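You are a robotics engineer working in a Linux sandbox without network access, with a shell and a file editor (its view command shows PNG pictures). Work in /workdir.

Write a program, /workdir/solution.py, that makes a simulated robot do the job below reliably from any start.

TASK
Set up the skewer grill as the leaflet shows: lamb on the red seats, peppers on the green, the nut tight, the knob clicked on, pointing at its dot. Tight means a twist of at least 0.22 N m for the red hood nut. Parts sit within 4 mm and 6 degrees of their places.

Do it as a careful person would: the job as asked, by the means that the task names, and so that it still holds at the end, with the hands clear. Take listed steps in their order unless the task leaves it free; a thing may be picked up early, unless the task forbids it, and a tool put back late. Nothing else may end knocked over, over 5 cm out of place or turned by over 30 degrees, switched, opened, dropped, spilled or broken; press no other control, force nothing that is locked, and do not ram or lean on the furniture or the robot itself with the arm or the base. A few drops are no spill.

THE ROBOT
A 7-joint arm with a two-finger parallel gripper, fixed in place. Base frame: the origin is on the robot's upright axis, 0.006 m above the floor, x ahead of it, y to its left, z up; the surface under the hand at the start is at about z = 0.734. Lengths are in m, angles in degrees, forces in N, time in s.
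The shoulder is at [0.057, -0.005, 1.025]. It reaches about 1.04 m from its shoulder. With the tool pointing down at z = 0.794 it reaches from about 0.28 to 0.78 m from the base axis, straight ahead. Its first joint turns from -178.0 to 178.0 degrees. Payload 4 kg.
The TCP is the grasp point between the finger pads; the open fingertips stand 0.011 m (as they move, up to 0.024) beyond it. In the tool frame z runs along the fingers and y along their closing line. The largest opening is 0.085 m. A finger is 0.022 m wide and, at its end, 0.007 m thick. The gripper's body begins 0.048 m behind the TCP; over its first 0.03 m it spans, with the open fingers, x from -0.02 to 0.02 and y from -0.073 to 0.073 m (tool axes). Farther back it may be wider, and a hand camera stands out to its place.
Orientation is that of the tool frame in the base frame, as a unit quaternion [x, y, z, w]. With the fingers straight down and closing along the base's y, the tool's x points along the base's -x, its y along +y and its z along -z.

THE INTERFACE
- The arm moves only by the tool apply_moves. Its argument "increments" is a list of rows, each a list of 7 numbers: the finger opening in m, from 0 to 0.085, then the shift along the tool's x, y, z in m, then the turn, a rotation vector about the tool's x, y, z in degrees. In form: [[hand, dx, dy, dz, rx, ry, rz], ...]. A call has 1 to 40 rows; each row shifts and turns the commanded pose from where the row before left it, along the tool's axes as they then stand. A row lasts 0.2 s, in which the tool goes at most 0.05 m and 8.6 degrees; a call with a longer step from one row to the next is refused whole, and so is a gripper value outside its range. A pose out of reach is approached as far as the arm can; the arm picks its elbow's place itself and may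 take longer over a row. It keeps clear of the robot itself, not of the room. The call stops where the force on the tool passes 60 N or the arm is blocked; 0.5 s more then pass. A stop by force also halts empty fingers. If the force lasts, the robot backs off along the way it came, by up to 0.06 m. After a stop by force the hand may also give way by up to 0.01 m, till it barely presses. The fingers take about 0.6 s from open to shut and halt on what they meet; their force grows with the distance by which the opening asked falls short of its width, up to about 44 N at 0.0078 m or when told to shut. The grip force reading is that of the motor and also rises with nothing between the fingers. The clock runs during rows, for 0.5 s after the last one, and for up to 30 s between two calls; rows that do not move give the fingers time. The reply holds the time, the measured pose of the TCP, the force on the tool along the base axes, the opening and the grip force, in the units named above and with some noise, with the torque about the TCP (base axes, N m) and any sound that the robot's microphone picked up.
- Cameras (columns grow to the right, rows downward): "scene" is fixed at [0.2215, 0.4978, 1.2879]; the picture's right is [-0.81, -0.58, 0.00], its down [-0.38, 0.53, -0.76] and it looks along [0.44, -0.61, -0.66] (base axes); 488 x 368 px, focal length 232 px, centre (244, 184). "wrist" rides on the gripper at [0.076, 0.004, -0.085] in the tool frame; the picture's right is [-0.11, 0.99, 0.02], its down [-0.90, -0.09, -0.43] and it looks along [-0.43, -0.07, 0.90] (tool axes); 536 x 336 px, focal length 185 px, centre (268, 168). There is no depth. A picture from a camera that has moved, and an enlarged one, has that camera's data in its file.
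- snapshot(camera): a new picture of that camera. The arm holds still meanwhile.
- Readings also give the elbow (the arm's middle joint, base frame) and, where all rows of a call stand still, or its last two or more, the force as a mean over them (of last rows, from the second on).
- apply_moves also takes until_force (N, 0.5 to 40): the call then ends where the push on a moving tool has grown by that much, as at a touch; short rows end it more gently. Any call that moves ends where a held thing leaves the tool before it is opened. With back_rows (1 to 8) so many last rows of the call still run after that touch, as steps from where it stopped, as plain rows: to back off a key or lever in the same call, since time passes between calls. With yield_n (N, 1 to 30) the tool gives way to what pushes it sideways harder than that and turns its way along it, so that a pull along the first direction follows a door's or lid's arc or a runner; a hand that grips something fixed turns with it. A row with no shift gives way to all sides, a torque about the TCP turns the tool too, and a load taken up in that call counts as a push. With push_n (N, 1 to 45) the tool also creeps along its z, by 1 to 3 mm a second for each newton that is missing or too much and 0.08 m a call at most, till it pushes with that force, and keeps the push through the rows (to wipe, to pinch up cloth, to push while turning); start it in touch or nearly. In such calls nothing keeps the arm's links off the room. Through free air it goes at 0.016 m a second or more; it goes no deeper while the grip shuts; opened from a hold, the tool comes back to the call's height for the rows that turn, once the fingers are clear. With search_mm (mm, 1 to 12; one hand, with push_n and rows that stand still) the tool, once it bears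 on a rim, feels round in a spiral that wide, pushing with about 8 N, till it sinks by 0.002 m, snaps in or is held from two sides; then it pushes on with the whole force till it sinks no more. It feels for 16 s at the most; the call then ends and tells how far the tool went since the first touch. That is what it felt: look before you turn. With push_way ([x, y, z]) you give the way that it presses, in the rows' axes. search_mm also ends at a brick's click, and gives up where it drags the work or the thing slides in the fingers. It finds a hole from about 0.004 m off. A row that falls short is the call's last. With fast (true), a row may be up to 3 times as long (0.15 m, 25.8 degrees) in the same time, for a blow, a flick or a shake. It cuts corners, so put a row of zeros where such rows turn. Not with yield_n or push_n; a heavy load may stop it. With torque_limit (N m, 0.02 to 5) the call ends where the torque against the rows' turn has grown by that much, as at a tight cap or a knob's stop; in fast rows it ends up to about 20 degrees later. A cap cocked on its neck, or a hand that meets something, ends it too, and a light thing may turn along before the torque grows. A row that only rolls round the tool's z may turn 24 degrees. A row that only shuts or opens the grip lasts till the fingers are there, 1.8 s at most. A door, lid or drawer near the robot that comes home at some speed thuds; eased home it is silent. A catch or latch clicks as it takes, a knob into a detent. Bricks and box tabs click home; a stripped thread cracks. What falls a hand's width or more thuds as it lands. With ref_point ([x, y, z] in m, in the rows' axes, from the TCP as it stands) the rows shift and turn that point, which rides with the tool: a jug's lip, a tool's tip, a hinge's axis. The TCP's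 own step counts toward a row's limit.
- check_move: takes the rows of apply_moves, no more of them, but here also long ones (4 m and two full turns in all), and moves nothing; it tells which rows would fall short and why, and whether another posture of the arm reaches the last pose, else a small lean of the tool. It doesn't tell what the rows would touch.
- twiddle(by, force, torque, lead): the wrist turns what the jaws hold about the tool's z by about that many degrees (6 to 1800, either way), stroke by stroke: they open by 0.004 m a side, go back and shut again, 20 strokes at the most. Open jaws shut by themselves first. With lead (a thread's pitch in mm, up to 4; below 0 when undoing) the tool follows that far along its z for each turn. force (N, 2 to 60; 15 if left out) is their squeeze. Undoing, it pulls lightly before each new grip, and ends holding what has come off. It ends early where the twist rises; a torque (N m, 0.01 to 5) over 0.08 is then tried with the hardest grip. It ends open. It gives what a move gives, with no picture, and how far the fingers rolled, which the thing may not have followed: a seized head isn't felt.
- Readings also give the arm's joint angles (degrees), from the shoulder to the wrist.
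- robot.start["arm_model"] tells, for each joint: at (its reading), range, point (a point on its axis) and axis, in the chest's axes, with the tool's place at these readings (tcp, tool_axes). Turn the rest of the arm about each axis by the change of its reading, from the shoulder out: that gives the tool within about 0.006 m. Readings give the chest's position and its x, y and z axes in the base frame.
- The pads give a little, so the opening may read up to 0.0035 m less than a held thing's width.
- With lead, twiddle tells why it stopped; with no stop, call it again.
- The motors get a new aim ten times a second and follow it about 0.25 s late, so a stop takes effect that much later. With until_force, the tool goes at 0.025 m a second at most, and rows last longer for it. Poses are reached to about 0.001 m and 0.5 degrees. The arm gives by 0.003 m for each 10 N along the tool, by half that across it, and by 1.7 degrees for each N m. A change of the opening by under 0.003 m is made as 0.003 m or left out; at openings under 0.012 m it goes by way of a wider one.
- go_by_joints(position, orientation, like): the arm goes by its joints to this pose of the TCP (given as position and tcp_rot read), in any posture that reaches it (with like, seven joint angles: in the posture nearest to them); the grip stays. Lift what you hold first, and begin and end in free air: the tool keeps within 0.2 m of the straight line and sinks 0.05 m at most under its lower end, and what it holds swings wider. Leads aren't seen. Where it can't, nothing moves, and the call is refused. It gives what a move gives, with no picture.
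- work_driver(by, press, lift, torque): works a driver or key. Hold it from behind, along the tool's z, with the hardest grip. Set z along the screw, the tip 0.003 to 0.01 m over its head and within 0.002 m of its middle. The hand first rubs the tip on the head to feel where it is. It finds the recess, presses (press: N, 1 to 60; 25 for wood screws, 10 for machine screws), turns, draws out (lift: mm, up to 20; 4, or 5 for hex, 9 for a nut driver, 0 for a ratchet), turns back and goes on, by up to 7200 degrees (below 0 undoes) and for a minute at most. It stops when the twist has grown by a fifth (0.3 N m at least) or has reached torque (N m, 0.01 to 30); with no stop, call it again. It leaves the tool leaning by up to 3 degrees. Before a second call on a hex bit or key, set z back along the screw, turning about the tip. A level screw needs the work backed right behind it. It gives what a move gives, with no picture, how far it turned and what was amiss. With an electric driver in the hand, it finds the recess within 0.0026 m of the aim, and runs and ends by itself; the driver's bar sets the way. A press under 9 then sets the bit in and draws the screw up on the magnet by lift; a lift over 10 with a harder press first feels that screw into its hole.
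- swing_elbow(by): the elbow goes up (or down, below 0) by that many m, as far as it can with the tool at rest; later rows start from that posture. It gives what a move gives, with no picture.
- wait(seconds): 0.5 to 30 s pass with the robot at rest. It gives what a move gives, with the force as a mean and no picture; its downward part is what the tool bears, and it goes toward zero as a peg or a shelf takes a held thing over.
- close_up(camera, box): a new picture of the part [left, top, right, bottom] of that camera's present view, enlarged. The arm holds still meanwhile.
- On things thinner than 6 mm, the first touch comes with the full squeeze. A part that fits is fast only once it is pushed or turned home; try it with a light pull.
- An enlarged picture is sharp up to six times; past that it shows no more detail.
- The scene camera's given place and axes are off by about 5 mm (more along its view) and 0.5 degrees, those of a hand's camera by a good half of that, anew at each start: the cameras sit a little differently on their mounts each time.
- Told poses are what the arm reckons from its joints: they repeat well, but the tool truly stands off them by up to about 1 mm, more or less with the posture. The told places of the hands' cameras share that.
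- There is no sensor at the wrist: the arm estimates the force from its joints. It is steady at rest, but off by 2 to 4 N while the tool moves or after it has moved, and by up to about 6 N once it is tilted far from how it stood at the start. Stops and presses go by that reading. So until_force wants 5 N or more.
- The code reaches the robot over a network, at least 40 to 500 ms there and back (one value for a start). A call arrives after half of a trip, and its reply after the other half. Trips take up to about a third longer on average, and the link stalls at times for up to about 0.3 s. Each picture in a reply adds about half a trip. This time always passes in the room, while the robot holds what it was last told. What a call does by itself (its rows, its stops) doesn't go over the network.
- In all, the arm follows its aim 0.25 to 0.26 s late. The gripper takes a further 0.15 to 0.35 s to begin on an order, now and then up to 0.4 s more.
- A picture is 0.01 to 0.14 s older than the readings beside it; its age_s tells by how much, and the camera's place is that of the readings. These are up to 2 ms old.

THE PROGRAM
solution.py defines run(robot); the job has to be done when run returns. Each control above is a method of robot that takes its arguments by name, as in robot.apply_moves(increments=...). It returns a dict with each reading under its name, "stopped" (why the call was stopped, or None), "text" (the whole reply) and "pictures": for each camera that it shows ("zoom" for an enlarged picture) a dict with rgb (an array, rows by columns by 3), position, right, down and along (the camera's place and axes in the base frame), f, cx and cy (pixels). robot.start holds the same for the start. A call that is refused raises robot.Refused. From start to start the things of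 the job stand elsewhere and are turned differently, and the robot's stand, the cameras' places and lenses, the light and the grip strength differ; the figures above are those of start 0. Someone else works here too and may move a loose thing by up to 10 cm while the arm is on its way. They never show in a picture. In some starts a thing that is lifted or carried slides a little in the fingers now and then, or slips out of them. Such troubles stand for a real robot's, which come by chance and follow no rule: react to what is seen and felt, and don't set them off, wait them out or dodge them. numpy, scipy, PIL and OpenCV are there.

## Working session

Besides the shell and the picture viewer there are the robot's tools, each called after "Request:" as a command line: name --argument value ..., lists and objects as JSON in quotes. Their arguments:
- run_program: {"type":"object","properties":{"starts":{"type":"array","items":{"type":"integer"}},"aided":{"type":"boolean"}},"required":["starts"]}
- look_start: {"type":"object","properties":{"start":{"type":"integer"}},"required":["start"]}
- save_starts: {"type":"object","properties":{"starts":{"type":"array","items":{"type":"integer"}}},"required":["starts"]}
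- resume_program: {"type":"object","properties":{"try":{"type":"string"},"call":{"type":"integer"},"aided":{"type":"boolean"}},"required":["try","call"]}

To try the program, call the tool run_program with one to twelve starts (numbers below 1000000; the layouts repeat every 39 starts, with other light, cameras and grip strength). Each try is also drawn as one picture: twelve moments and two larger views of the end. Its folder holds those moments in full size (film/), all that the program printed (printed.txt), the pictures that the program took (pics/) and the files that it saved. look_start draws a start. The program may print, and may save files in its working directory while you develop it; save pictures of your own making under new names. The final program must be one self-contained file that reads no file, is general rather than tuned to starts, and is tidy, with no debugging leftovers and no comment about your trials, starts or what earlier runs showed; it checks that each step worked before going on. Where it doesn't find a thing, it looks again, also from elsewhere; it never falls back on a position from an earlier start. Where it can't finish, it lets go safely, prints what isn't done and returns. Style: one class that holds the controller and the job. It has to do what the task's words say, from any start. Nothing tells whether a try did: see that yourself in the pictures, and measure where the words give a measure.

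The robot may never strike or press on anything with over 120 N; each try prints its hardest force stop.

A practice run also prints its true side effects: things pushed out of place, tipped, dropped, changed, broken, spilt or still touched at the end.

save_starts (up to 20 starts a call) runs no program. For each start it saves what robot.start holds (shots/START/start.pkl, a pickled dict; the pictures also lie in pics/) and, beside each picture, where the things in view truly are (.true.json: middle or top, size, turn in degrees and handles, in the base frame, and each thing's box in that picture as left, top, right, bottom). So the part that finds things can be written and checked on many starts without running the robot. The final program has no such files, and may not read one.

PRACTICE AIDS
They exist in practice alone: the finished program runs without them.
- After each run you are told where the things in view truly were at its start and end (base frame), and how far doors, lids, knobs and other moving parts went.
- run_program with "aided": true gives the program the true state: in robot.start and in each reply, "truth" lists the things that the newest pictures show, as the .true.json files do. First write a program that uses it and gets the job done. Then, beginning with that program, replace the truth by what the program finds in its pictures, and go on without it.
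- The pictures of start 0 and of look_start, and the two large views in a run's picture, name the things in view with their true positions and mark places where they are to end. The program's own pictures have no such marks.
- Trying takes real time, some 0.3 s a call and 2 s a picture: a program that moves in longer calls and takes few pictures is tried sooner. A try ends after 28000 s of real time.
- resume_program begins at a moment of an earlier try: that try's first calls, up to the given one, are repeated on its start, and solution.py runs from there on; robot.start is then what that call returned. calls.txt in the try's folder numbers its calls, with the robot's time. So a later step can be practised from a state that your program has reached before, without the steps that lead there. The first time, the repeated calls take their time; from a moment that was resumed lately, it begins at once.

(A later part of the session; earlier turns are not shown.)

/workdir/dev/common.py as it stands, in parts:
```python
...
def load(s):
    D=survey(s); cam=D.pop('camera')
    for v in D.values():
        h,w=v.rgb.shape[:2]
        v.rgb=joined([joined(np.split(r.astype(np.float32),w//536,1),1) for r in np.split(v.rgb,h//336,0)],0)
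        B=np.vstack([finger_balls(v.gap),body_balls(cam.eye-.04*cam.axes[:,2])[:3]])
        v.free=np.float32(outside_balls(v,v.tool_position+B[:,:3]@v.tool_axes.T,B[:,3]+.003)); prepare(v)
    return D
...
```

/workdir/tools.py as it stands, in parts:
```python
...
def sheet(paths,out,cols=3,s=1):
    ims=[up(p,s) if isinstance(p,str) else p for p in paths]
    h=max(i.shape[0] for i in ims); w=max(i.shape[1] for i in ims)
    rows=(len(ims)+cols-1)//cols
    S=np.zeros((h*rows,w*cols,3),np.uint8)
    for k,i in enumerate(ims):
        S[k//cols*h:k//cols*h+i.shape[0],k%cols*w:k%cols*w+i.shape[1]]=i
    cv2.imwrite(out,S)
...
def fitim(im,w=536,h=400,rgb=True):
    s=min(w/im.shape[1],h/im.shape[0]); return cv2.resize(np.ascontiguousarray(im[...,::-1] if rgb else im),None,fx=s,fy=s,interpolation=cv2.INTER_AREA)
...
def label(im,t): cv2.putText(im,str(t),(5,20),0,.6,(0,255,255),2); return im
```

```bash
cd /workdir && cat src/00_head.py src/10_geometry.py src/20_pictures.py
```

```text
"""Sets up the skewer grill: cups, guard, skewers, hood, then nut and knob.

Every part is found by fitting a model of its shape to several pictures of the
hand camera, which is first calibrated on the grill. Grips and ways are planned
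against a model of the hand and of all that was seen. Each step is checked by
sight or touch, and done again if it failed. Lengths are in metres and angles in
degrees; shapes are given at nominal size and scaled by the measured grill.
"""
import functools
import itertools
from types import SimpleNamespace as Record

import cv2
import numpy as np
from scipy import ndimage
from scipy.spatial.transform import Rotation

MM = 0.001
X, Y, Z = np.eye(3)
OPEN = 0.085


# ---------------------------------------------------------------- geometry

def norm(v):
    return np.sqrt(np.sum(np.square(v), axis=-1))


def unit(v):
    return v / np.maximum(norm(v), 1e-12)[..., None]


def dot(a, b):
    return np.sum(a * b, axis=-1)


def apply(matrix, v):
    return np.einsum('...ij,...j->...i', matrix, v)


def transposed(matrix):
    return np.swapaxes(matrix, -1, -2)


def wrap(angle):
    return (angle + 180) % 360 - 180


def rotation(vector):
    """Matrices of rotation vectors."""
    vector = np.asarray(vector, float)
    matrices = Rotation.from_rotvec(vector.reshape(-1, 3), degrees=True).as_matrix()
    return matrices.reshape(vector.shape + (3,))


def about(axis, angle):
    return rotation(axis * np.asarray(angle, float)[..., None])


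def rotation_vector(matrix):
    return Rotation.from_matrix(matrix).as_rotvec(degrees=True)


def angle_between(a, b):
    return np.degrees(np.arccos(np.clip(dot(unit(a), unit(b)), -1, 1)))


def swing(a, b):
    """The shortest rotation that takes direction a to direction b."""
    return about(unit(np.cross(a, b)), angle_between(a, b))


def direction(azimuth, lean=90):
    """Unit vectors that lean from the upright towards an azimuth."""
    azimuth, lean = np.broadcast_arrays(np.radians(azimuth), np.radians(lean))
    return np.stack([np.sin(lean) * np.cos(azimuth), np.sin(lean) * np.sin(azimuth), np.cos(lean)], -1)


def azimuth_of(v):
    return np.degrees(np.arctan2(v[..., 1], v[..., 0]))


def frame(z, towards=(0.8, 0.59, 0.11)):
    """Axes with the given z, and with x as near as can be to 'towards'."""
    z, towards = np.broadcast_arrays(unit(z), towards)
    y = unit(np.cross(z, towards))
    return np.stack([np.cross(y, z), y, z], -1)


def grid(*values):
    """All combinations of the values, one flat array for each."""
    return [g.ravel() for g in np.meshgrid(*values, indexing='ij')]


def box(centre, axes, half):
    return Record(centre=centre, axes=axes, half=np.array(half), round=False)


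def cylinder(origin, axis, radius, low, high):
    return Record(centre=origin + axis * (low + high) / 2, axes=frame(axis),
                  half=np.array([radius, (high - low) / 2]), round=True)


def distance_to(solid, points):
    """Signed distance from points to a box or cylinder."""
    local = np.abs((points - solid.centre) @ solid.axes)
    if solid.round:
        local = np.stack([np.hypot(local[..., 0], local[..., 1]), local[..., 2]], -1)
    beyond = local - solid.half
    return norm(np.maximum(beyond, 0)) + np.minimum(beyond.max(-1), 0)


def clearance(balls, positions, axes, solids, enough=0.03):
    """For each pose, the gap between the solids and balls (x, y, z, radius) that ride on the pose."""
    gaps = np.full(len(positions), enough)
    cells = np.unique(np.floor(balls[:, :3] / 0.07 + 0.5), axis=0, return_inverse=True)[1].ravel()
    for cell in range(cells.max() + 1):
        group = balls[cells == cell]
        middle = group[:, :3].mean(0)
        reach = np.max(norm(group[:, :3] - middle) + group[:, 3])
        middles = positions + axes @ middle
        for solid in solids:
            near = np.flatnonzero(distance_to(solid, middles) - reach < gaps)
            if len(near):
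                points = positions[near, None] + group[:, :3] @ transposed(axes[near])
                gaps[near] = np.minimum(gaps[near], (distance_to(solid, points) - group[:, 3]).min(1))
    return gaps


def ball_row(start, end, radius):
    count = int(norm(np.subtract(end, start)) / max(radius, 0.005)) + 2
    return np.column_stack([np.linspace(start, end, count), np.full(count, radius)])


def fingertip(gap):
    """How far the fingertips stand beyond the TCP at an opening."""
    return np.sqrt(0.0572 ** 2 - (gap / 2 - 0.005) ** 2) - 0.0329


def finger_balls(gap):
    """The fingers and their links as balls in the tool frame."""
    tip, rows = fingertip(gap), []
    for side in (-1, 1):
        pad, back, joint, knuckle = side * (gap / 2 + np.array([0.0035, 0.010, 0.008, 0.025]))
        for x in (-1, -1 / 3, 1 / 3, 1):
            rows.append(ball_row((x * 0.0078, pad, tip - 0.003), (x * 0.0078, pad, tip - 0.036), 0.0036))
        for x in (-1, 0, 1):
            rows += [ball_row((x * 0.004, back, tip - 0.011), (x * 0.004, back, tip - 0.04), 0.004),
                     ball_row((x * 0.013, joint, tip - 0.044), (x * 0.013, side * 0.013, -0.078), 0.007),
                     ball_row((x * 0.008, joint, tip - 0.044), (x * 0.008, knuckle, tip - 0.051), 0.007),
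                     ball_row((x * 0.008, knuckle, tip - 0.051), (x * 0.008, side * 0.067, tip - 0.108), 0.007)]
    return np.vstack(rows)


def body_balls(camera_housing):
    """The palm, the wrist and what is mounted on them as balls in the tool frame."""
    rows = [ball_row((0, -0.015, -0.068), (0, 0.015, -0.068), 0.019),
            ball_row((0, -0.05, -0.095), (0, 0.05, -0.095), 0.02),
            ball_row((0, 0, -0.138), (0, 0, -0.31), 0.05),
            ball_row((0.04, 0, -0.15), camera_housing, 0.014),
            ball_row(camera_housing - 0.008 * Y, camera_housing + 0.008 * Y, 0.028),
            ball_row((0.072, -0.028, -0.198), (0.072, 0.028, -0.198), 0.033)]
    rows += [ball_row((-0.051, y, -0.112), (-0.051, y, -0.142), 0.017) for y in (-0.008, 0.008)]
    return np.vstack(rows)


# ---------------------------------------------------------------- the arm

def link_motions(arm, joints):
    """Rotation and shift of each link against the arm's zero posture."""
    turned, shift, motions = np.eye(3), np.zeros(3), []
    for axis, point, angle in zip(arm.axis, arm.point, np.moveaxis(joints, -1, 0)):
        step = about(axis, angle)
        shift = shift + apply(turned, point - step @ point)
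        turned = turned @ step
        motions.append((turned, shift))
    return motions


def upright_arm(model, chest):
    """The told arm model, brought to the zero posture and into the base frame."""
    arm = Record(axis=unit(np.array(model['axis'])), point=np.array(model['point']) + chest)
    motions = link_motions(arm, -np.array(model['at']))
    turned, shift = motions[-1]
    return Record(axis=np.array([r @ a for (r, _), a in zip(motions, arm.axis)]),
                  point=np.array([r @ p + t for (r, t), p in zip(motions, arm.point)]),
                  tcp=turned @ (np.array(model['tcp']) + chest) + shift,
                  tool=turned @ np.array(model['tool_axes']).T,
                  limits=np.array(model['range']))


def forward(arm, joints):
    """TCP, tool axes, elbow and wrist at joint angles."""
    motions = link_motions(arm, joints)
    elbow, wrist = (motions[j][0] @ arm.point[j] + motions[j][1] for j in (3, 5))
    turned, shift = motions[-1]
    return turned @ arm.tcp + shift, turned @ arm.tool, elbow, wrist


def inverse(arm, positions, axes, swivel):
    """Joint angles for tool poses with the third joint at 'swivel'; NaN where out of reach."""
    def wrist_at(angles):
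        turned, shift = link_motions(arm, angles)[3]
        return turned @ arm.point[5] + shift

    wrist = positions + axes @ (arm.tool.T @ (arm.point[5] - arm.tcp))
    upper, lower = arm.point[[3, 5], 2] - arm.point[[1, 3], 2]
    span = wrist - np.append(arm.point[0, :2], arm.point[1, 2])
    shoulder = wrist - span
    joints = np.zeros((len(wrist), 4))
    joints[:, 2] = swivel
    length = norm(span)
    for _ in range(6):
        cosine = (length ** 2 - upper ** 2 - lower ** 2) / (2 * upper * lower)
        joints[:, 3] = np.degrees(np.arccos(np.clip(cosine, -1, 1)))
        reached = wrist_at(joints) - shoulder
        ahead, aside = reached[:, 0], reached[:, 1]
        wanted = np.sqrt(np.maximum(norm(span[:, :2]) ** 2 - aside ** 2, 0))
        joints[:, 1] += np.degrees(np.arctan2(wanted, span[:, 2]) - np.arctan2(ahead, reached[:, 2]))
        length = length + norm(span) - norm(reached)
    joints[:, 0] = wrap(azimuth_of(span) - azimuth_of(wrist_at(joints) - shoulder))
    rest = transposed(link_motions(arm, joints)[3][0]) @ axes @ arm.tool.T
    hand = np.degrees([-np.arctan2(rest[:, 1, 2], rest[:, 0, 2]), np.arccos(np.clip(rest[:, 2, 2], -1, 1)),
                       -np.arctan2(rest[:, 2, 1], -rest[:, 2, 0])]).T
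    missed = norm(wrist_at(joints) - wrist) > 0.002
    return np.where(missed[:, None], np.nan, np.hstack([joints, hand]))


def postures(arm, positions, axes):
    """Joint angles (postures x poses x 7) for several elbow places and both ways of the wrist."""
    joints = np.array([inverse(arm, positions, axes, swivel) for swivel in (0, -30, 30, -60, 60)])
    flipped = joints * [1, 1, 1, 1, 1, -1, 1] + [0, 0, 0, 0, 180, 0, 180]
    return np.concatenate([joints, wrap(flipped)])


def strain(arm, joints):
    """How awkward postures are; infinite at the joints' ends."""
    room = np.minimum(joints - arm.limits[:, 0], arm.limits[:, 1] - joints)
    room[..., 3] = np.minimum(room[..., 3], (joints[..., 3] - 12) / 2)
    cost = (np.sum(np.maximum(1 - room / 22, 0) ** 2, -1) * 3 + np.abs(joints[..., 2]) / 100
            + np.maximum(1 - np.abs(joints[..., 5]) / 25, 0) * 3)
    return np.where(np.all(room > 5, -1), cost, np.inf)


# ---------------------------------------------------------------- pictures

def project(view, points):
    """Pixel (column, row) and depth of points."""
    local = (points - view.eye) @ view.axes
    depth = np.maximum(local[..., 2], 0.005)
    return view.middle + view.f * local[..., :2] / depth[..., None], depth


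def rays(view, pixels):
    slopes = (np.asarray(pixels, float) - view.middle) / view.f
    return unit(np.concatenate([slopes, np.ones_like(slopes[..., :1])], -1) @ view.axes.T)


def on_level(view, pixels, height):
    """Where the rays of pixels meet a level plane."""
    way = rays(view, pixels)
    return view.eye + way * ((height - view.eye[2]) / np.minimum(way[..., 2], -0.05))[..., None]


def mount(view, error):
    """Sets a view's camera from its told place and the mounting error (shift in mm, turn)."""
    view.eye = view.told_eye + view.told_axes @ error[:3] * MM
    view.axes = view.told_axes @ rotation(error[3:])
    return view


def view_of(picture, error):
    return mount(Record(rgb=np.asarray(picture['rgb']), f=picture['f'],
                        middle=np.array([picture['cx'], picture['cy']]) - 0.5,
                        told_eye=np.array(picture['position']),
                        told_axes=np.array([picture[key] for key in ('right', 'down', 'along')]).T), error)


def outside_balls(view, centres, radii):
    """Mask of the pixels that no ball covers."""
    mask = np.ones(view.rgb.shape[:2], np.uint8)
    ways = centres - view.eye
    rims = centres[:, None] + (direction(np.arange(0, 360, 30)) @ transposed(frame(ways))) * radii[:, None, None]
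    pixels, depth = project(view, rims)
    for polygon in pixels[depth.min(1) > 0.01]:
        cv2.fillConvexPoly(mask, np.round(polygon).astype(np.int32), 0)
    return mask > 0


def joined(tiles, axis):
    """Tiles put side by side, their exposures matched at the seams."""
    gains = [1.0]
    for a, b in itertools.pairwise(tiles):
        gains.append(gains[-1] * np.median((np.take(a, [-2, -1], axis).mean((axis, 2)) + 1)
                                           / (np.take(b, [0, 1], axis).mean((axis, 2)) + 1)))
    return np.concatenate([tile * (gain / max(gains)) for tile, gain in zip(tiles, gains)], axis)


def sample(image, pixels):
    """Values of an image between its pixels; zero outside."""
    flat = pixels.reshape(-1, 2).astype(np.float32)
    padded = np.pad(flat, ((0, 256 - len(flat) % 256), (0, 0))).reshape(-1, 256, 2)
    values = cv2.remap(image, padded, None, cv2.INTER_LINEAR).reshape((-1,) + image.shape[2:])
    return values[:len(flat)].reshape(pixels.shape[:-1] + image.shape[2:])


def edge_field(image, blur):
    """Edges as vectors: twice their normal's angle, and their squared slope against the noise."""
    smooth = cv2.GaussianBlur(image, (0, 0), blur)
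    dx, dy = (cv2.Scharr(smooth, cv2.CV_32F, *order, scale=1 / 32) for order in ((1, 0), (0, 1)))
    field = np.dstack([np.sum(dx * dx - dy * dy, -1), np.sum(2 * dx * dy, -1)])
    return field / np.float32(9 * np.percentile(norm(field[::4, ::4]), 35) + (0.004 / blur) ** 2)


def prepare(view):
    view.tones = np.sqrt(np.float32(view.rgb) / 255 + np.float32(0.03))
    view.edges = edge_field(view.tones, 0.9)
    view.fields = {}
    return view


def soft_edges(view, blur):
    """Edge directions at a blur (pixels), of about unit length wherever an edge is distinct."""
    level = max(round(2 * np.log2(blur)), 0)
    if level not in view.fields:
        blur = 2 ** (level / 2)
        field = edge_field(view.tones, max(0.9, blur / 2))
        power = norm(field)
        field = field / (power + 1 + 0.3 * cv2.blur(power, (int(5 * blur) | 1,) * 2))[..., None]
        view.fields[level] = cv2.GaussianBlur(field, (0, 0), blur * 0.6) * view.free[..., None]
    return view.fields[level]
```

```bash
cd /workdir && cat src/30_shapes.py src/40_fit.py src/50_arm.py
```

```text
# ---------------------------------------------------------------- shapes and their outlines

def turned(profile, at=(0, 0, 0), drawn=True):
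    """A piece turned about z. Its profile (radius, height; mm) runs with the material to its left."""
    profile = np.array(profile) * MM
    along = unit(np.diff(profile, axis=0))
    return Record(profile=profile, normals=along[:, ::-1] * [1, -1], at=np.array(at) * MM, drawn=drawn)


def block(low, high, drawn=True):
    """A box-shaped piece between two corners (mm)."""
    return Record(profile=None, half=np.subtract(high, low) * MM / 2, at=np.add(high, low) * MM / 2, drawn=drawn)


def stroke(start, end, outward, spacing):
    count = max(int(norm(end - start) / spacing + 0.5), 0)
    points = start + np.outer((np.arange(count) + 0.5) / max(count, 1), end - start)
    return np.hstack([points, np.tile(np.append(unit(end - start), outward), (count, 1))])


def piece_edges(piece, eye, spacing):
    """Rows of point, tangent and outward normal along a piece's creases and silhouette."""
    rows = [np.zeros((0, 9))]
    if piece.profile is None:
        for i, (a, b) in itertools.product(range(3), itertools.product((-1, 1), repeat=2)):
            corner, along = np.roll([0, a, b], i), np.roll([1, 0, 0], i)
            rows.append(stroke((corner - along) * piece.half, (corner + along) * piece.half, corner, spacing))
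        return np.vstack(rows)
    for start, end, normal in zip(piece.profile, piece.profile[1:], piece.normals):
        across = normal[0] * norm(eye[:2])
        offset = normal @ start - normal[1] * eye[2]
        if abs(offset) < across:
            for side in (-1, 1):
                plane = np.array([direction(azimuth_of(eye) + side * np.degrees(np.arccos(offset / across))), Z])
                rows.append(stroke(start @ plane, end @ plane, normal @ plane, spacing))
    for (radius, height), before, after in zip(piece.profile[1:], piece.normals, piece.normals[1:]):
        if before @ after < 0.9:
            out = direction(np.linspace(0, 360, max(int(6.3 * radius / spacing), 6), endpoint=False))
            lean = unit(before + after)
            rows.append(np.hstack([radius * out + height * Z, np.cross(Z, out), lean[0] * out + lean[1] * Z]))
    return np.vstack(rows)


def hidden_by(piece, points, eye):
    """Whether a piece stands between points and the eye."""
    start, way = points - piece.at, unit(eye - points)
    if piece.profile is None:
        steps = (np.array([-piece.half, piece.half])[:, None] - start) / (way + 1e-12)
        enters, leaves = steps.min(0).max(1), steps.max(0).min(1)
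        return (enters < leaves) & (leaves > 0)
    first, span = piece.profile[:-1, None], np.diff(piece.profile, axis=0)[:, None]
    radial, axial = piece.normals.T[..., None]
    offset = dot(piece.normals[:, None], first) - axial * start[:, 2]
    a = radial ** 2 * dot(way[:, :2], way[:, :2]) - (axial * way[:, 2]) ** 2
    b = radial ** 2 * dot(way[:, :2], start[:, :2]) + offset * axial * way[:, 2]
    c = radial ** 2 * dot(start[:, :2], start[:, :2]) - offset ** 2
    root = np.sqrt(np.maximum(b * b - a * c, 0))
    steps = np.array([-b - root, -b + root]) / (a + 1e-15)
    hits = start + steps[..., None] * way
    hits = np.stack([norm(hits[..., :2]), hits[..., 2]], -1) - first
    miss = norm(hits - span * np.clip(dot(hits, span) / dot(span, span), 0, 1)[..., None])
    return np.any((miss < 1e-6) & (steps > 0), (0, 1))


def outline(shape, eye, spacing):
    """Points and tangents of a shape's edges that are seen from an eye in its own frame."""
    rows = np.vstack([piece_edges(piece, eye - piece.at, spacing) + np.append(piece.at, np.zeros(6))
                      for piece in shape if piece.drawn])
    for piece in shape:
        rows = rows[~hidden_by(piece, rows[:, :3] + 0.3 * MM * rows[:, 6:], eye)]
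    return rows[:, :3], rows[:, 3:6]


# ---------------------------------------------------------------- fitting shapes to pictures

def thing(kind, origin, axes, scale):
    return Record(kind=kind, origin=origin, axes=axes, scale=scale, score=0.0)


def changed(record, **fields):
    return Record(**{**vars(record), **fields})


def in_room(part, points):
    return part.origin + part.scale * np.asarray(points) @ part.axes.T


def in_part(part, points):
    return (points - part.origin) @ part.axes / part.scale


def in_sight(view, points, others):
    """Whether points are in the picture and behind neither the hand nor other things."""
    seen = sample(view.free, project(view, points)[0]) > 0.9
    for other in others:
        local, eye = in_part(other, points), in_part(other, view.eye)
        for piece in other.kind.shape:
            seen &= ~hidden_by(piece, local, eye)
    return seen


def trace(view, part, others=(), spacing=None):
    """A part's outline in a view: its points, their pixels and normals, and which are in sight."""
    points, tangents = outline(part.kind.shape, in_part(part, view.eye), spacing or part.kind.spacing)
    pixels, ahead = (project(view, in_room(part, p))[0] for p in (points, points + 1e-5 * tangents))
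    return points, pixels, unit(ahead - pixels)[:, ::-1] * [1, -1], in_sight(view, in_room(part, points), others)


def doubled(normals):
    return np.stack([normals[..., 0] ** 2 - normals[..., 1] ** 2, 2 * normals[..., 0] * normals[..., 1]], -1)


def pixels_per_metre(view, point):
    return view.f / max(project(view, point)[1], 0.06)


def nearest_edges(view, pixels, normals, reach):
    """Along each normal, the offset (pixels) to the likeliest edge within reach, and its weight."""
    offsets = np.arange(-np.ceil(reach) - 1, np.ceil(reach) + 1.1, 0.5)
    field = sample(view.edges, pixels[:, None] + offsets[:, None] * normals[:, None])
    slope = np.sqrt(np.maximum(dot(field, doubled(normals)[:, None]) - 0.6 * norm(field), 0) / 0.4)
    left, here, right = slope[:, :-2], slope[:, 1:-1], slope[:, 2:]
    merit = ((here > left) & (here >= right)) * here / (here + 3) * np.exp(-(offsets[1:-1] / reach) ** 2)
    best = np.arange(len(pixels)), merit.argmax(1)
    fine = 0.25 * (right - left)[best] / np.maximum((2 * here - left - right)[best], 1e-6)
    return offsets[1:-1][best[1]] + np.clip(fine, -0.5, 0.5), (merit[best] > 0) * here[best] ** 2 / (here[best] ** 2 + 3)


def edge_targets(views, part, reach, others):
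    """For each view: outline points, normals, where along them the edges lie, and the tolerance."""
    targets = []
    for view in views:
        points, pixels, normals, seen = trace(view, part, others)
        points, pixels, normals = points[seen], pixels[seen], normals[seen]
        span = np.clip(reach * pixels_per_metre(view, part.origin), 1.5, 25)
        offsets, weights = nearest_edges(view, pixels, normals, span)
        targets.append(Record(view=view, points=points, normals=normals, weights=weights, span=span,
                              places=dot(pixels, normals) + offsets))
    return targets


def solve(targets, locate, spread, value, extra=None):
    """Robust least squares for values, each about 'spread' from zero, that put outlines on edges."""
    def misses(trial):
        return np.concatenate([(dot(locate(trial, t.view, t.points), t.normals) - t.places) * 3 / t.span
                               for t in targets] + [trial / spread, extra(trial) if extra else []])

    trust = np.concatenate([t.weights for t in targets])
    miss = misses(value)
    slopes = np.array([(misses(value + step) - miss) / step.sum() for step in np.diag(spread * 1e-4)]).T
    change = np.zeros(len(value))
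    for _ in range(5):
        now = miss + slopes @ change
        weights = np.ones(len(miss))
        weights[:len(trust)] = trust / (1 + (now[:len(trust)] / 1.5) ** 2) ** 2
        weighted = slopes.T * weights
        change -= np.linalg.solve(weighted @ slopes, weighted @ now)
    return value + change


def edge_score(views, part, others=()):
    """The share of a part's outline that lies on edges; much of it out of sight counts against it."""
    total = count = 0
    for view in views:
        _, pixels, normals, seen = trace(view, part, others)
        span = max(0.7 * MM * pixels_per_metre(view, part.origin), 1.0)
        offsets, weights = nearest_edges(view, pixels[seen], normals[seen], 1.5 * span)
        total += np.sum(weights * np.exp(-0.5 * (offsets / span) ** 2))
        count += seen.sum() + 0.03 * len(seen)
    return total / max(count, 1)


def drawn(view, parts, others=(), zoom=1):
    im = cv2.resize(np.ascontiguousarray(np.uint8(view.rgb[..., ::-1])), None, fx=zoom, fy=zoom, interpolation=cv2.INTER_CUBIC)
    for part in parts:
        _, pixels, _, seen = trace(view, part, [o for o in others if o is not part])
        for u in (pixels[seen] + .5) * zoom:
            im[int(u[1]), int(u[0])] = (255, 255, 0)
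    return im


class GrillJob:
    """The robot's controller and the job."""

    def __init__(self, robot):
        self.robot = robot
        start = robot.start
        self.arm = upright_arm(start['arm_model'], np.array(start['chest position']))
        self.read(start)
        self.aim = (self.position, self.axes)
        self.opening = OPEN
        self.mounting_error = np.zeros(6)
        self.camera = view_of(start['pictures']['wrist'], self.mounting_error)
        tool = np.array(start['arm_model']['tool_axes']).T
        tool = np.array(start['chest axes']).T @ tool
        self.camera.told_eye = tool.T @ (self.camera.told_eye - self.position)
        self.camera.told_axes = tool.T @ self.camera.told_axes
        mount(self.camera, self.mounting_error)
        self.body = body_balls(self.camera.eye - 0.04 * self.camera.axes[:, 2])
        self.table = 0.74
        self.held = None

    # ------------------------------------------------------------ moving

    def read(self, reply):
        self.reply = reply
        self.position = np.array(reply['position'])
        self.axes = Rotation.from_quat(reply['tcp_rot']).as_matrix()
        self.joints = np.array(reply['joint angles'])
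        self.gap = reply['finger_gap']
        return reply

    def hand(self, gap=None):
        """The hand and what it holds as balls in the tool frame."""
        return np.vstack([finger_balls(self.gap if gap is None else gap), self.body])

    def solids(self):
        return [box(np.array([0.8, 0, self.table]), np.eye(3), (0.6, 1.5, 0.0))] + self.extra

    def posture_clearance(self, joints, balls, solids):
        """The gap of the hand and the forearm to the solids in each posture."""
        positions, axes, elbow, wrist = forward(self.arm, joints)
        forearm = ball_row((0, 0, 0), (0, 0, 0.315), 0.065)
        return np.minimum(clearance(balls, positions, axes, solids),
                          clearance(forearm, wrist, frame(elbow - wrist), solids))

    def raised(self, joints):
        """Postures like the given one, with the tool higher up and, where need be, nearer."""
        position, axes, _, _ = forward(self.arm, joints)
        found = [joints]
        for rise in (0.06, 0.13, 0.21, 0.3, 0.4):
            if position[2] + rise > self.table + 0.58:
                break
            places = position + rise * Z - np.outer(np.arange(0, 0.22, 0.03), unit(position * (X + Y)))
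            options = inverse(self.arm, places, np.array([axes] * len(places)), joints[2])
            if joints[5] < 0:
                options = wrap(options * [1, 1, 1, 1, 1, -1, 1] + [0, 0, 0, 0, 180, 0, 180])
            good = np.isfinite(strain(self.arm, options)) & (np.abs(options - joints).max(1) < 120)
            found += list(options[good][:1])
        return found

    def route(self, goal):
        """Postures by which the arm gets to a goal posture without touching anything."""
        balls, solids = self.hand(), self.solids()
        margin = min(0.025, 0.8 * self.posture_clearance(np.array([self.joints, goal]), balls, solids).min() - MM)

        @functools.cache
        def free(a, b):
            way = np.linspace(a, b, int(np.abs(np.subtract(a, b)).max() / 2) + 4)
            return self.posture_clearance(way[1:-1], balls, solids).min() >= margin

        def length(path):
            return sum(norm((b - a) * [3, 3, 2, 2, 1, 1, 0.5]) for a, b in itertools.pairwise(path))

        pairs = list(itertools.product(self.raised(self.joints), self.raised(goal)))
        paths = [[self.joints, a, b, goal] for a, b in pairs]
        for a, b in pairs:
            tucked = np.array([(a[0] + b[0]) / 2, 5, 0, 65, 0, 80, (a[6] + b[6]) / 2])
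            paths.append([self.joints, a, tucked, b, goal])
        for path in sorted(paths, key=length):
            if all(free(tuple(a), tuple(b)) for a, b in itertools.pairwise(path)):
                return [b for a, b in itertools.pairwise(path) if a is not b]
        raise RuntimeError('no free way for the arm')

    def swing_to(self, joints, position, axes, depth=0):
        """One move by the joints; one that the robot refuses is made in halves."""
        try:
            self.read(self.robot.go_by_joints(position=position.tolist(), like=joints.tolist(),
                                              orientation=Rotation.from_matrix(axes).as_quat().tolist()))
        except self.robot.Refused as refusal:
            self.note('refused', refusal)
            if depth == 2:
                raise RuntimeError(f'the arm cannot go there: {refusal}') from refusal
            half = (self.joints + joints) / 2
            self.swing_to(half, *forward(self.arm, half)[:2], depth + 1)
            self.swing_to(joints, position, axes, depth + 1)
        self.aim = (position, axes)
        if self.reply['stopped']:
            self.aim = (self.position, self.axes)
            raise RuntimeError(f'the arm was stopped: {self.reply["stopped"]}')

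    def travel(self, joints, position, axes):
        for via in self.route(joints)[:-1]:
            self.swing_to(via, *forward(self.arm, via)[:2])
        self.swing_to(joints, position, axes)

    # ------------------------------------------------------------ looking

    def settle(self):
        return self.read(self.robot.wait(seconds=0.5))

    def shoot(self, points, grain):
        """A picture that holds the points, tiled from close-ups so that a pixel spans 'grain' at most."""
        size = np.array(self.camera.rgb.shape[1::-1], float)
        pixels, depth = project(self.camera, (points - self.position) @ self.axes)
        low, high = np.clip(pixels.min(0), 0, size - 1), np.clip(pixels.max(0) + 1, 1, size)
        zoom = np.clip(depth.mean() / self.camera.f / grain, 1, 6)
        tiles = np.maximum(np.ceil((high - low) * zoom / size - 0.2), 1)
        zoom = min(np.min(tiles * size / (high - low)), 6)
        tiles = np.minimum(tiles, np.floor(zoom + 0.25))
        step = size / max(zoom, tiles.max())
        corner = np.clip((low + high - tiles * step) / 2, 0, np.maximum(size - tiles * step, 0))
        pictures = [[self.robot.close_up(camera='wrist', box=[*map(float, at), *map(float, np.minimum(at + step, size))])
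                     ['pictures']['zoom'] for at in (corner + step * (column, row) for column in range(int(tiles[0])))]
                    for row in range(int(tiles[1]))]
        view = view_of(pictures[0][0], self.mounting_error)
        view.rgb = np.vstack([np.hstack([picture['rgb'] for picture in row]) for row in pictures])
        view.tool_axes = view.told_axes @ self.camera.told_axes.T
        view.tool_position = view.told_eye - view.tool_axes @ self.camera.told_eye
        view.gap = self.gap
        return view

    def go_and_face(self, target, ways, distance, penalty=0.0, sideways=None):
        """Brings the camera to the best of several places from which it sees a target."""
        sight = unit(np.array([-0.14, 0, 1]))
        index, spin = grid(np.arange(len(ways)), np.arange(0, 360, 15))
        axes = frame(-ways[index]) @ about(Z, spin) @ frame(sight, X).T
        eyes = target + (ways * np.reshape(distance, (-1, 1)))[index]
        positions = eyes - axes @ self.camera.eye
        joints = postures(self.arm, positions, axes)
        cost = strain(self.arm, joints) + np.nan_to_num(np.abs(joints - self.joints).max(-1)) / 200
        cost += np.broadcast_to(penalty, len(ways))[index]
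        if sideways is not None:
            cost += angle_between(axes[:, :, 1], sideways) / 10
        cost[:, clearance(self.hand(), positions, axes, self.solids()) < 0.025] = np.inf
        posture, best = np.unravel_index(np.argmin(cost), cost.shape)
        if np.isinf(cost[posture, best]):
            raise RuntimeError('no place to look from')
        self.travel(joints[posture, best], positions[best], axes[best])
        self.settle()
```

```bash
cd /workdir && cat tools.py dev/common.py dev/survey.py dev/m_grill.py
```

```text
import cv2,numpy as np,json,pickle
def up(p,s=2):
    im=cv2.imread(p); return cv2.resize(im,None,fx=s,fy=s,interpolation=cv2.INTER_CUBIC)
def sheet(paths,out,cols=3,s=1):
    ims=[up(p,s) if isinstance(p,str) else p for p in paths]
    h=max(i.shape[0] for i in ims); w=max(i.shape[1] for i in ims)
    rows=(len(ims)+cols-1)//cols
    S=np.zeros((h*rows,w*cols,3),np.uint8)
    for k,i in enumerate(ims):
        S[k//cols*h:k//cols*h+i.shape[0],k%cols*w:k%cols*w+i.shape[1]]=i
    cv2.imwrite(out,S)
def truth(s):
    T={}
    for c in('scene','wrist'):
        for t in json.load(open(f'shots/{s}/pics/000_{c}.true.json'))['things']:
            T[(t['name'],tuple(t.get('centre',t.get('top',[]))))]=t
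    return list(T.values())
def start(s): return pickle.load(open(f'shots/{s}/start.pkl','rb'))
def proj(c,P):
    d=np.array(P,float)-np.array(c['position']); z=d@np.array(c['along'])
    return np.stack([c['cx']+c['f']*(d@np.array(c['right']))/z,c['cy']+c['f']*(d@np.array(c['down']))/z],-1)
import glob
def fitim(im,w=536,h=400,rgb=True):
    s=min(w/im.shape[1],h/im.shape[0]); return cv2.resize(np.ascontiguousarray(im[...,::-1] if rgb else im),None,fx=s,fy=s,interpolation=cv2.INTER_AREA)
def survey(s): return pickle.load(open(sorted(glob.glob(f'/workdir/runs/*_start{s}/D.pkl'))[-1],'rb'))
def label(im,t): cv2.putText(im,str(t),(5,20),0,.6,(0,255,255),2); return im
import sys,time; sys.path.insert(0,'/workdir')
from tools import *; from main import *
np.set_printoptions(precision=3,suppress=True,linewidth=200)
def load(s):
    D=survey(s); cam=D.pop('camera')
    for v in D.values():
        h,w=v.rgb.shape[:2]
        v.rgb=joined([joined(np.split(r.astype(np.float32),w//536,1),1) for r in np.split(v.rgb,h//336,0)],0)
        B=np.vstack([finger_balls(v.gap),body_balls(cam.eye-.04*cam.axes[:,2])[:3]])
        v.free=np.float32(outside_balls(v,v.tool_position+B[:,:3]@v.tool_axes.T,B[:,3]+.003)); prepare(v)
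    return D
def grill_truth(s):
    g=[t for t in truth(s) if t['name']=='skewer grill'][0]; k=(g['size'][2]/.228+g['size'][0]/.196+g['size'][1]/.248)/3
    G=np.array(g['centre'])+direction(g['yaw']+90)*.026*k; G[2]=g['foot_top_z'][0]
    return G,g['yaw']-90,k
def old_views():
    err,g=pickle.load(open('dev/cal.pkl','rb'))[0]; O={}
    for tag,p,R,pic in pickle.load(open('runs/006_start0/D.pkl','rb')):
        v=view_of(pic,err); v.free=np.ones(v.rgb.shape[:2],np.float32); O.setdefault(tag,[]).append(prepare(v))
    D=load(0)
    for v in D.values(): mount(v,err)
    return O,D,g
def circles(V,o,k,rs,zs,n=12):
    r,z=np.meshgrid(rs,zs); d=direction(np.arange(0,360,6)); S=0
    P=o+k*MM*(r[...,None,None]*d+z[...,None,None]*Z)
    for v in V:
        u=project(v,P)[0]; nn=unit(project(v,P+1e-5*np.cross(Z,d))[0]-u)[...,::-1]*[1,-1]; f=sample(v.edges,u); e=np.maximum(dot(f,doubled(nn))-.8*norm(f),0)*5
        S=S+np.log1p(e).mean(-1)/len(V)
    pk=np.argwhere(S==ndimage.maximum_filter(S,7)); pk=sorted(pk,key=lambda i:-S[tuple(i)])[:n]
    print(' '.join('(%.2f,%.2f):%.1f'%(r[tuple(i)],z[tuple(i)],S[tuple(i)]) for i in pk))
def plane_img(v,o,ex,ey,xr,yr,k,ppm=4,step=5):
    x,y=np.meshgrid(np.arange(xr[0],xr[1],1/ppm),np.arange(yr[1],yr[0],-1/ppm))
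    u=project(v,o+k*MM*(x[...,None]*ex+y[...,None]*ey))[0].astype(np.float32)
    im=cv2.remap(np.uint8(np.clip(v.rgb*1.3,0,255))[...,::-1].copy(),u,None,cv2.INTER_CUBIC)
    for a in range(xr[0],xr[1],step):
        for b in range(yr[1],yr[0],-step):
            cv2.circle(im,(int((a-xr[0])*ppm),int((yr[1]-b)*ppm)),1 if a%(2*step)==0 and b%(2*step)==0 else 0,(255,255,0),-1)
    for a in range(xr[0],xr[1],2*step): cv2.putText(im,str(a),(int((a-xr[0])*ppm),10),0,.35,(0,255,255))
    for b in range(yr[1],yr[0],-2*step): cv2.putText(im,str(b),(0,int((yr[1]-b)*ppm)+4),0,.35,(0,255,255))
    return im
def side_img(v,o,xr,yr,k,ppm=4,step=5,ax=Z): return plane_img(v,o,unit(np.cross(ax,v.eye-o)),ax,xr,yr,k,ppm,step)
def tri(V,px):
    A=0;b=0
    for v,u in zip(V,px): d=rays(v,u); M=np.eye(3)-np.outer(d,d); A=A+M; b=b+M@v.eye
    return np.linalg.solve(A,b)
def fitpos(V,part,reaches=(4,3,2,2,1,1,.5,.5)):
    for r in reaches:
        val=solve(edge_targets(V,part,r*MM,()),lambda v,view,P:project(view,in_room(part,P)+v)[0],np.full(3,.01),np.zeros(3)); part=changed(part,origin=part.origin+val)
    return part
def ringkind(*rs): return Record(spacing=.001,shape=[turned([(r,-.01),(r,0),(r-.01,0)]) for r in rs])

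import pickle,time,traceback
def disc(c,r,lo,hi):
    d=direction(np.arange(0,360,20))*r
    return np.vstack([c+d+lo*Z,c+d+hi*Z])
def run(robot):
    L=open('log.txt','w'); np.set_printoptions(precision=3,suppress=True,linewidth=200); t0=time.time()
    def note(s,*a): print('%.0f'%(time.time()-t0),s.reply['time_s'],*a,file=L,flush=True)
    GrillJob.note=note
    j=GrillJob(robot); D={'camera':j.camera}
    try:
        T=robot.start['truth']; g=[t for t in T if t['name']=='skewer grill'][0]
        k=g['size'][2]/.228; j.table=g['foot_top_z'][0]
        G=np.array(g['centre'])+direction(g['yaw']+90)*.026*k; G[2]=j.table
        j.extra=[cylinder(G,Z,.02,0,.228*k),box(np.array([.8,0,j.table]),np.eye(3),(.6,1.5,.17)),box(np.array([1.2,0,j.table]),np.eye(3),(.42,1.5,.3))]
        def shot(tag,c,pts,az,lean,dist,side,grain):
            a,l=grid(np.arange(0,360,15),np.arange(0,50,5)); ways=direction(a,l)
            j.go_and_face(c,ways,dist,angle_between(ways,direction(az,lean))/5,side)
            j.note(tag,j.position,(j.position-j.aim[0])*1e3,rotation_vector(j.axes.T@j.aim[1]),j.joints)
            D[tag]=j.shoot(pts,grain); j.note(D[tag].rgb.shape,D[tag].f)
        c=np.array([.55,.15,.74]); shot('over',c,c+np.array([[a,b,0] for a in(-.3,.3) for b in(-.6,.6)]),195,10,.58,-direction(105),.0014)
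        c=G+.04*Z; b=azimuth_of(G)
        for i,(az,lean,dist,side) in enumerate(((180,30,.33,-90),(90,32,.33,0),(-90,32,.33,180),(180,25,.42,70))):
            shot('cal%d'%i,c,disc(c,.15,0,0),b+az,lean,dist,direction(b+side),.0005)
        for n,keys in(('L',('cup','guard','nut')),('R',('lamb','pepper'))):
            P=np.array([t['centre'] for t in T if any(x in t['name'] for x in keys)]); c=(P.min(0)+P.max(0))/2; c[2]=j.table+.03; b=azimuth_of(c)
            for i,(az,lean) in enumerate(((180,5),(130,30),(230,30))):
                shot('%s%d'%(n,i),c,disc(c,.24,0,0),b+az,lean,.46,direction(b-90),.0009)
        c=np.array([.85,.1,.85]); shot('leaf',c,disc(c,.3,-.1,.15),180,45,.55,-Y,.0011)
    except Exception: traceback.print_exc(file=L)
    pickle.dump(D,open('D.pkl','wb')); L.close()
from common import *
def kind(R=66,ro=26,ri=20,zb=36,h=6):
    return Record(spacing=.003,shape=[turned([(ri+1,0),(ro,0),(ro,h),(ri,h),(ri,0),(ri+1,0)],R*direction(a)+zb*Z) for a in range(30,360,60)]+[turned([(0,0),(14,0),(14,228),(0,228)],drawn=False)])
out={}
for s in map(int,sys.argv[1:]):
    D=load(s); G,yaw,k=grill_truth(s); V=[D['cal%d'%i] for i in range(4)]
    dim=np.array([64,29,21,40,7.]); val=np.zeros(14); spread=np.array([3,3,3,.3,.3,.3, 5,5,10,3, 5,5,5,5.])
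    def part(v): return thing(kind(*(dim+np.r_[v[10:13],0,v[13]])),G+v[6:9]*MM,about(Z,yaw+v[9]),k)
    for reach in (8,8,6,6,4,4,3,2,2,1,1,1):
        for v in V: mount(v,val[:6])
        p0=part(val); T=edge_targets(V,p0,reach*MM,()); d0=dim+np.r_[val[10:13],0,val[13]]; v0=val.copy()
        def locate(v,view,P):
            c=direction(np.round((azimuth_of(P)-30)/60)*60+30); rel=(P-c*d0[0]*MM)*(X+Y); outer=norm(rel)>(d0[1]+d0[2])/2*MM; top=P[:,2]>(d0[3]+d0[4]/2)*MM; d=(v-v0)*MM
            P=P+c*d[10]+unit(rel)*np.where(outer,d[11],d[12])[:,None]+np.outer(top,Z)*d[13]
            return project(mount(changed(view),v[:6]),in_room(thing(None,G+v[6:9]*MM,about(Z,yaw+v[9]),k),P))[0]
        val=solve(T,locate,spread,val)
    for v in D.values(): mount(v,val[:6])
    print(s,k,val[:10],dim+np.r_[val[10:13],0,val[13]],[round(edge_score([v],part(val)),2) for v in V])
    out[s]=(val[:6],part(val))
sheet([drawn(v,[part(val)])[:,:536] for v in V[:3]],'v/a.png',3)
pickle.dump(out,open('dev/cal.pkl','wb'))
```

```bash
cd /workdir && cat > dev/v1.py <<'E'
from common import *
D=load(0)
for k,v in D.items(): print(k,v.rgb.shape,round(v.f))
sheet([label(fitim(np.uint8(D[k].rgb),640,480),k) for k in ('over','cal0','L0','R0','R1','leaf')],'v/a.png',3)
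E
python3 dev/v1.py; ls runs; cat runs/007_start0/calls.txt | head -20
```

```text
over (672, 1072, 3) 446
cal0 (672, 536, 3) 564
cal1 (672, 536, 3) 524
cal2 (672, 1072, 3) 738
cal3 (672, 536, 3) 706
L0 (672, 536, 3) 485
L1 (672, 536, 3) 504
L2 (672, 536, 3) 509
R0 (672, 536, 3) 486
R1 (672, 536, 3) 503
R2 (672, 536, 3) 496
leaf (672, 1072, 3) 553
003_start20
004_start0
005_start0
006_start0
007_start0
007_start2
008_start11
008_start20
008_start21
008_start24
008_start25
008_start28
008_start3
008_start35
008_start37
008_start38
008_start6
008_start8
1 8.1 s go_by_joints
2 9.2 s wait
3 9.3 s close_up
4 9.5 s close_up
5 9.7 s close_up
6 9.9 s close_up
7 13.5 s go_by_joints
8 14.6 s wait
9 14.8 s close_up
10 14.9 s close_up
11 19.0 s go_by_joints
12 20.2 s wait
13 20.3 s close_up
14 20.5 s close_up
15 28.0 s go_by_joints
16 29.3 s go_by_joints
17 30.4 s wait
18 30.5 s close_up
19 30.7 s close_up
20 30.9 s close_up
```

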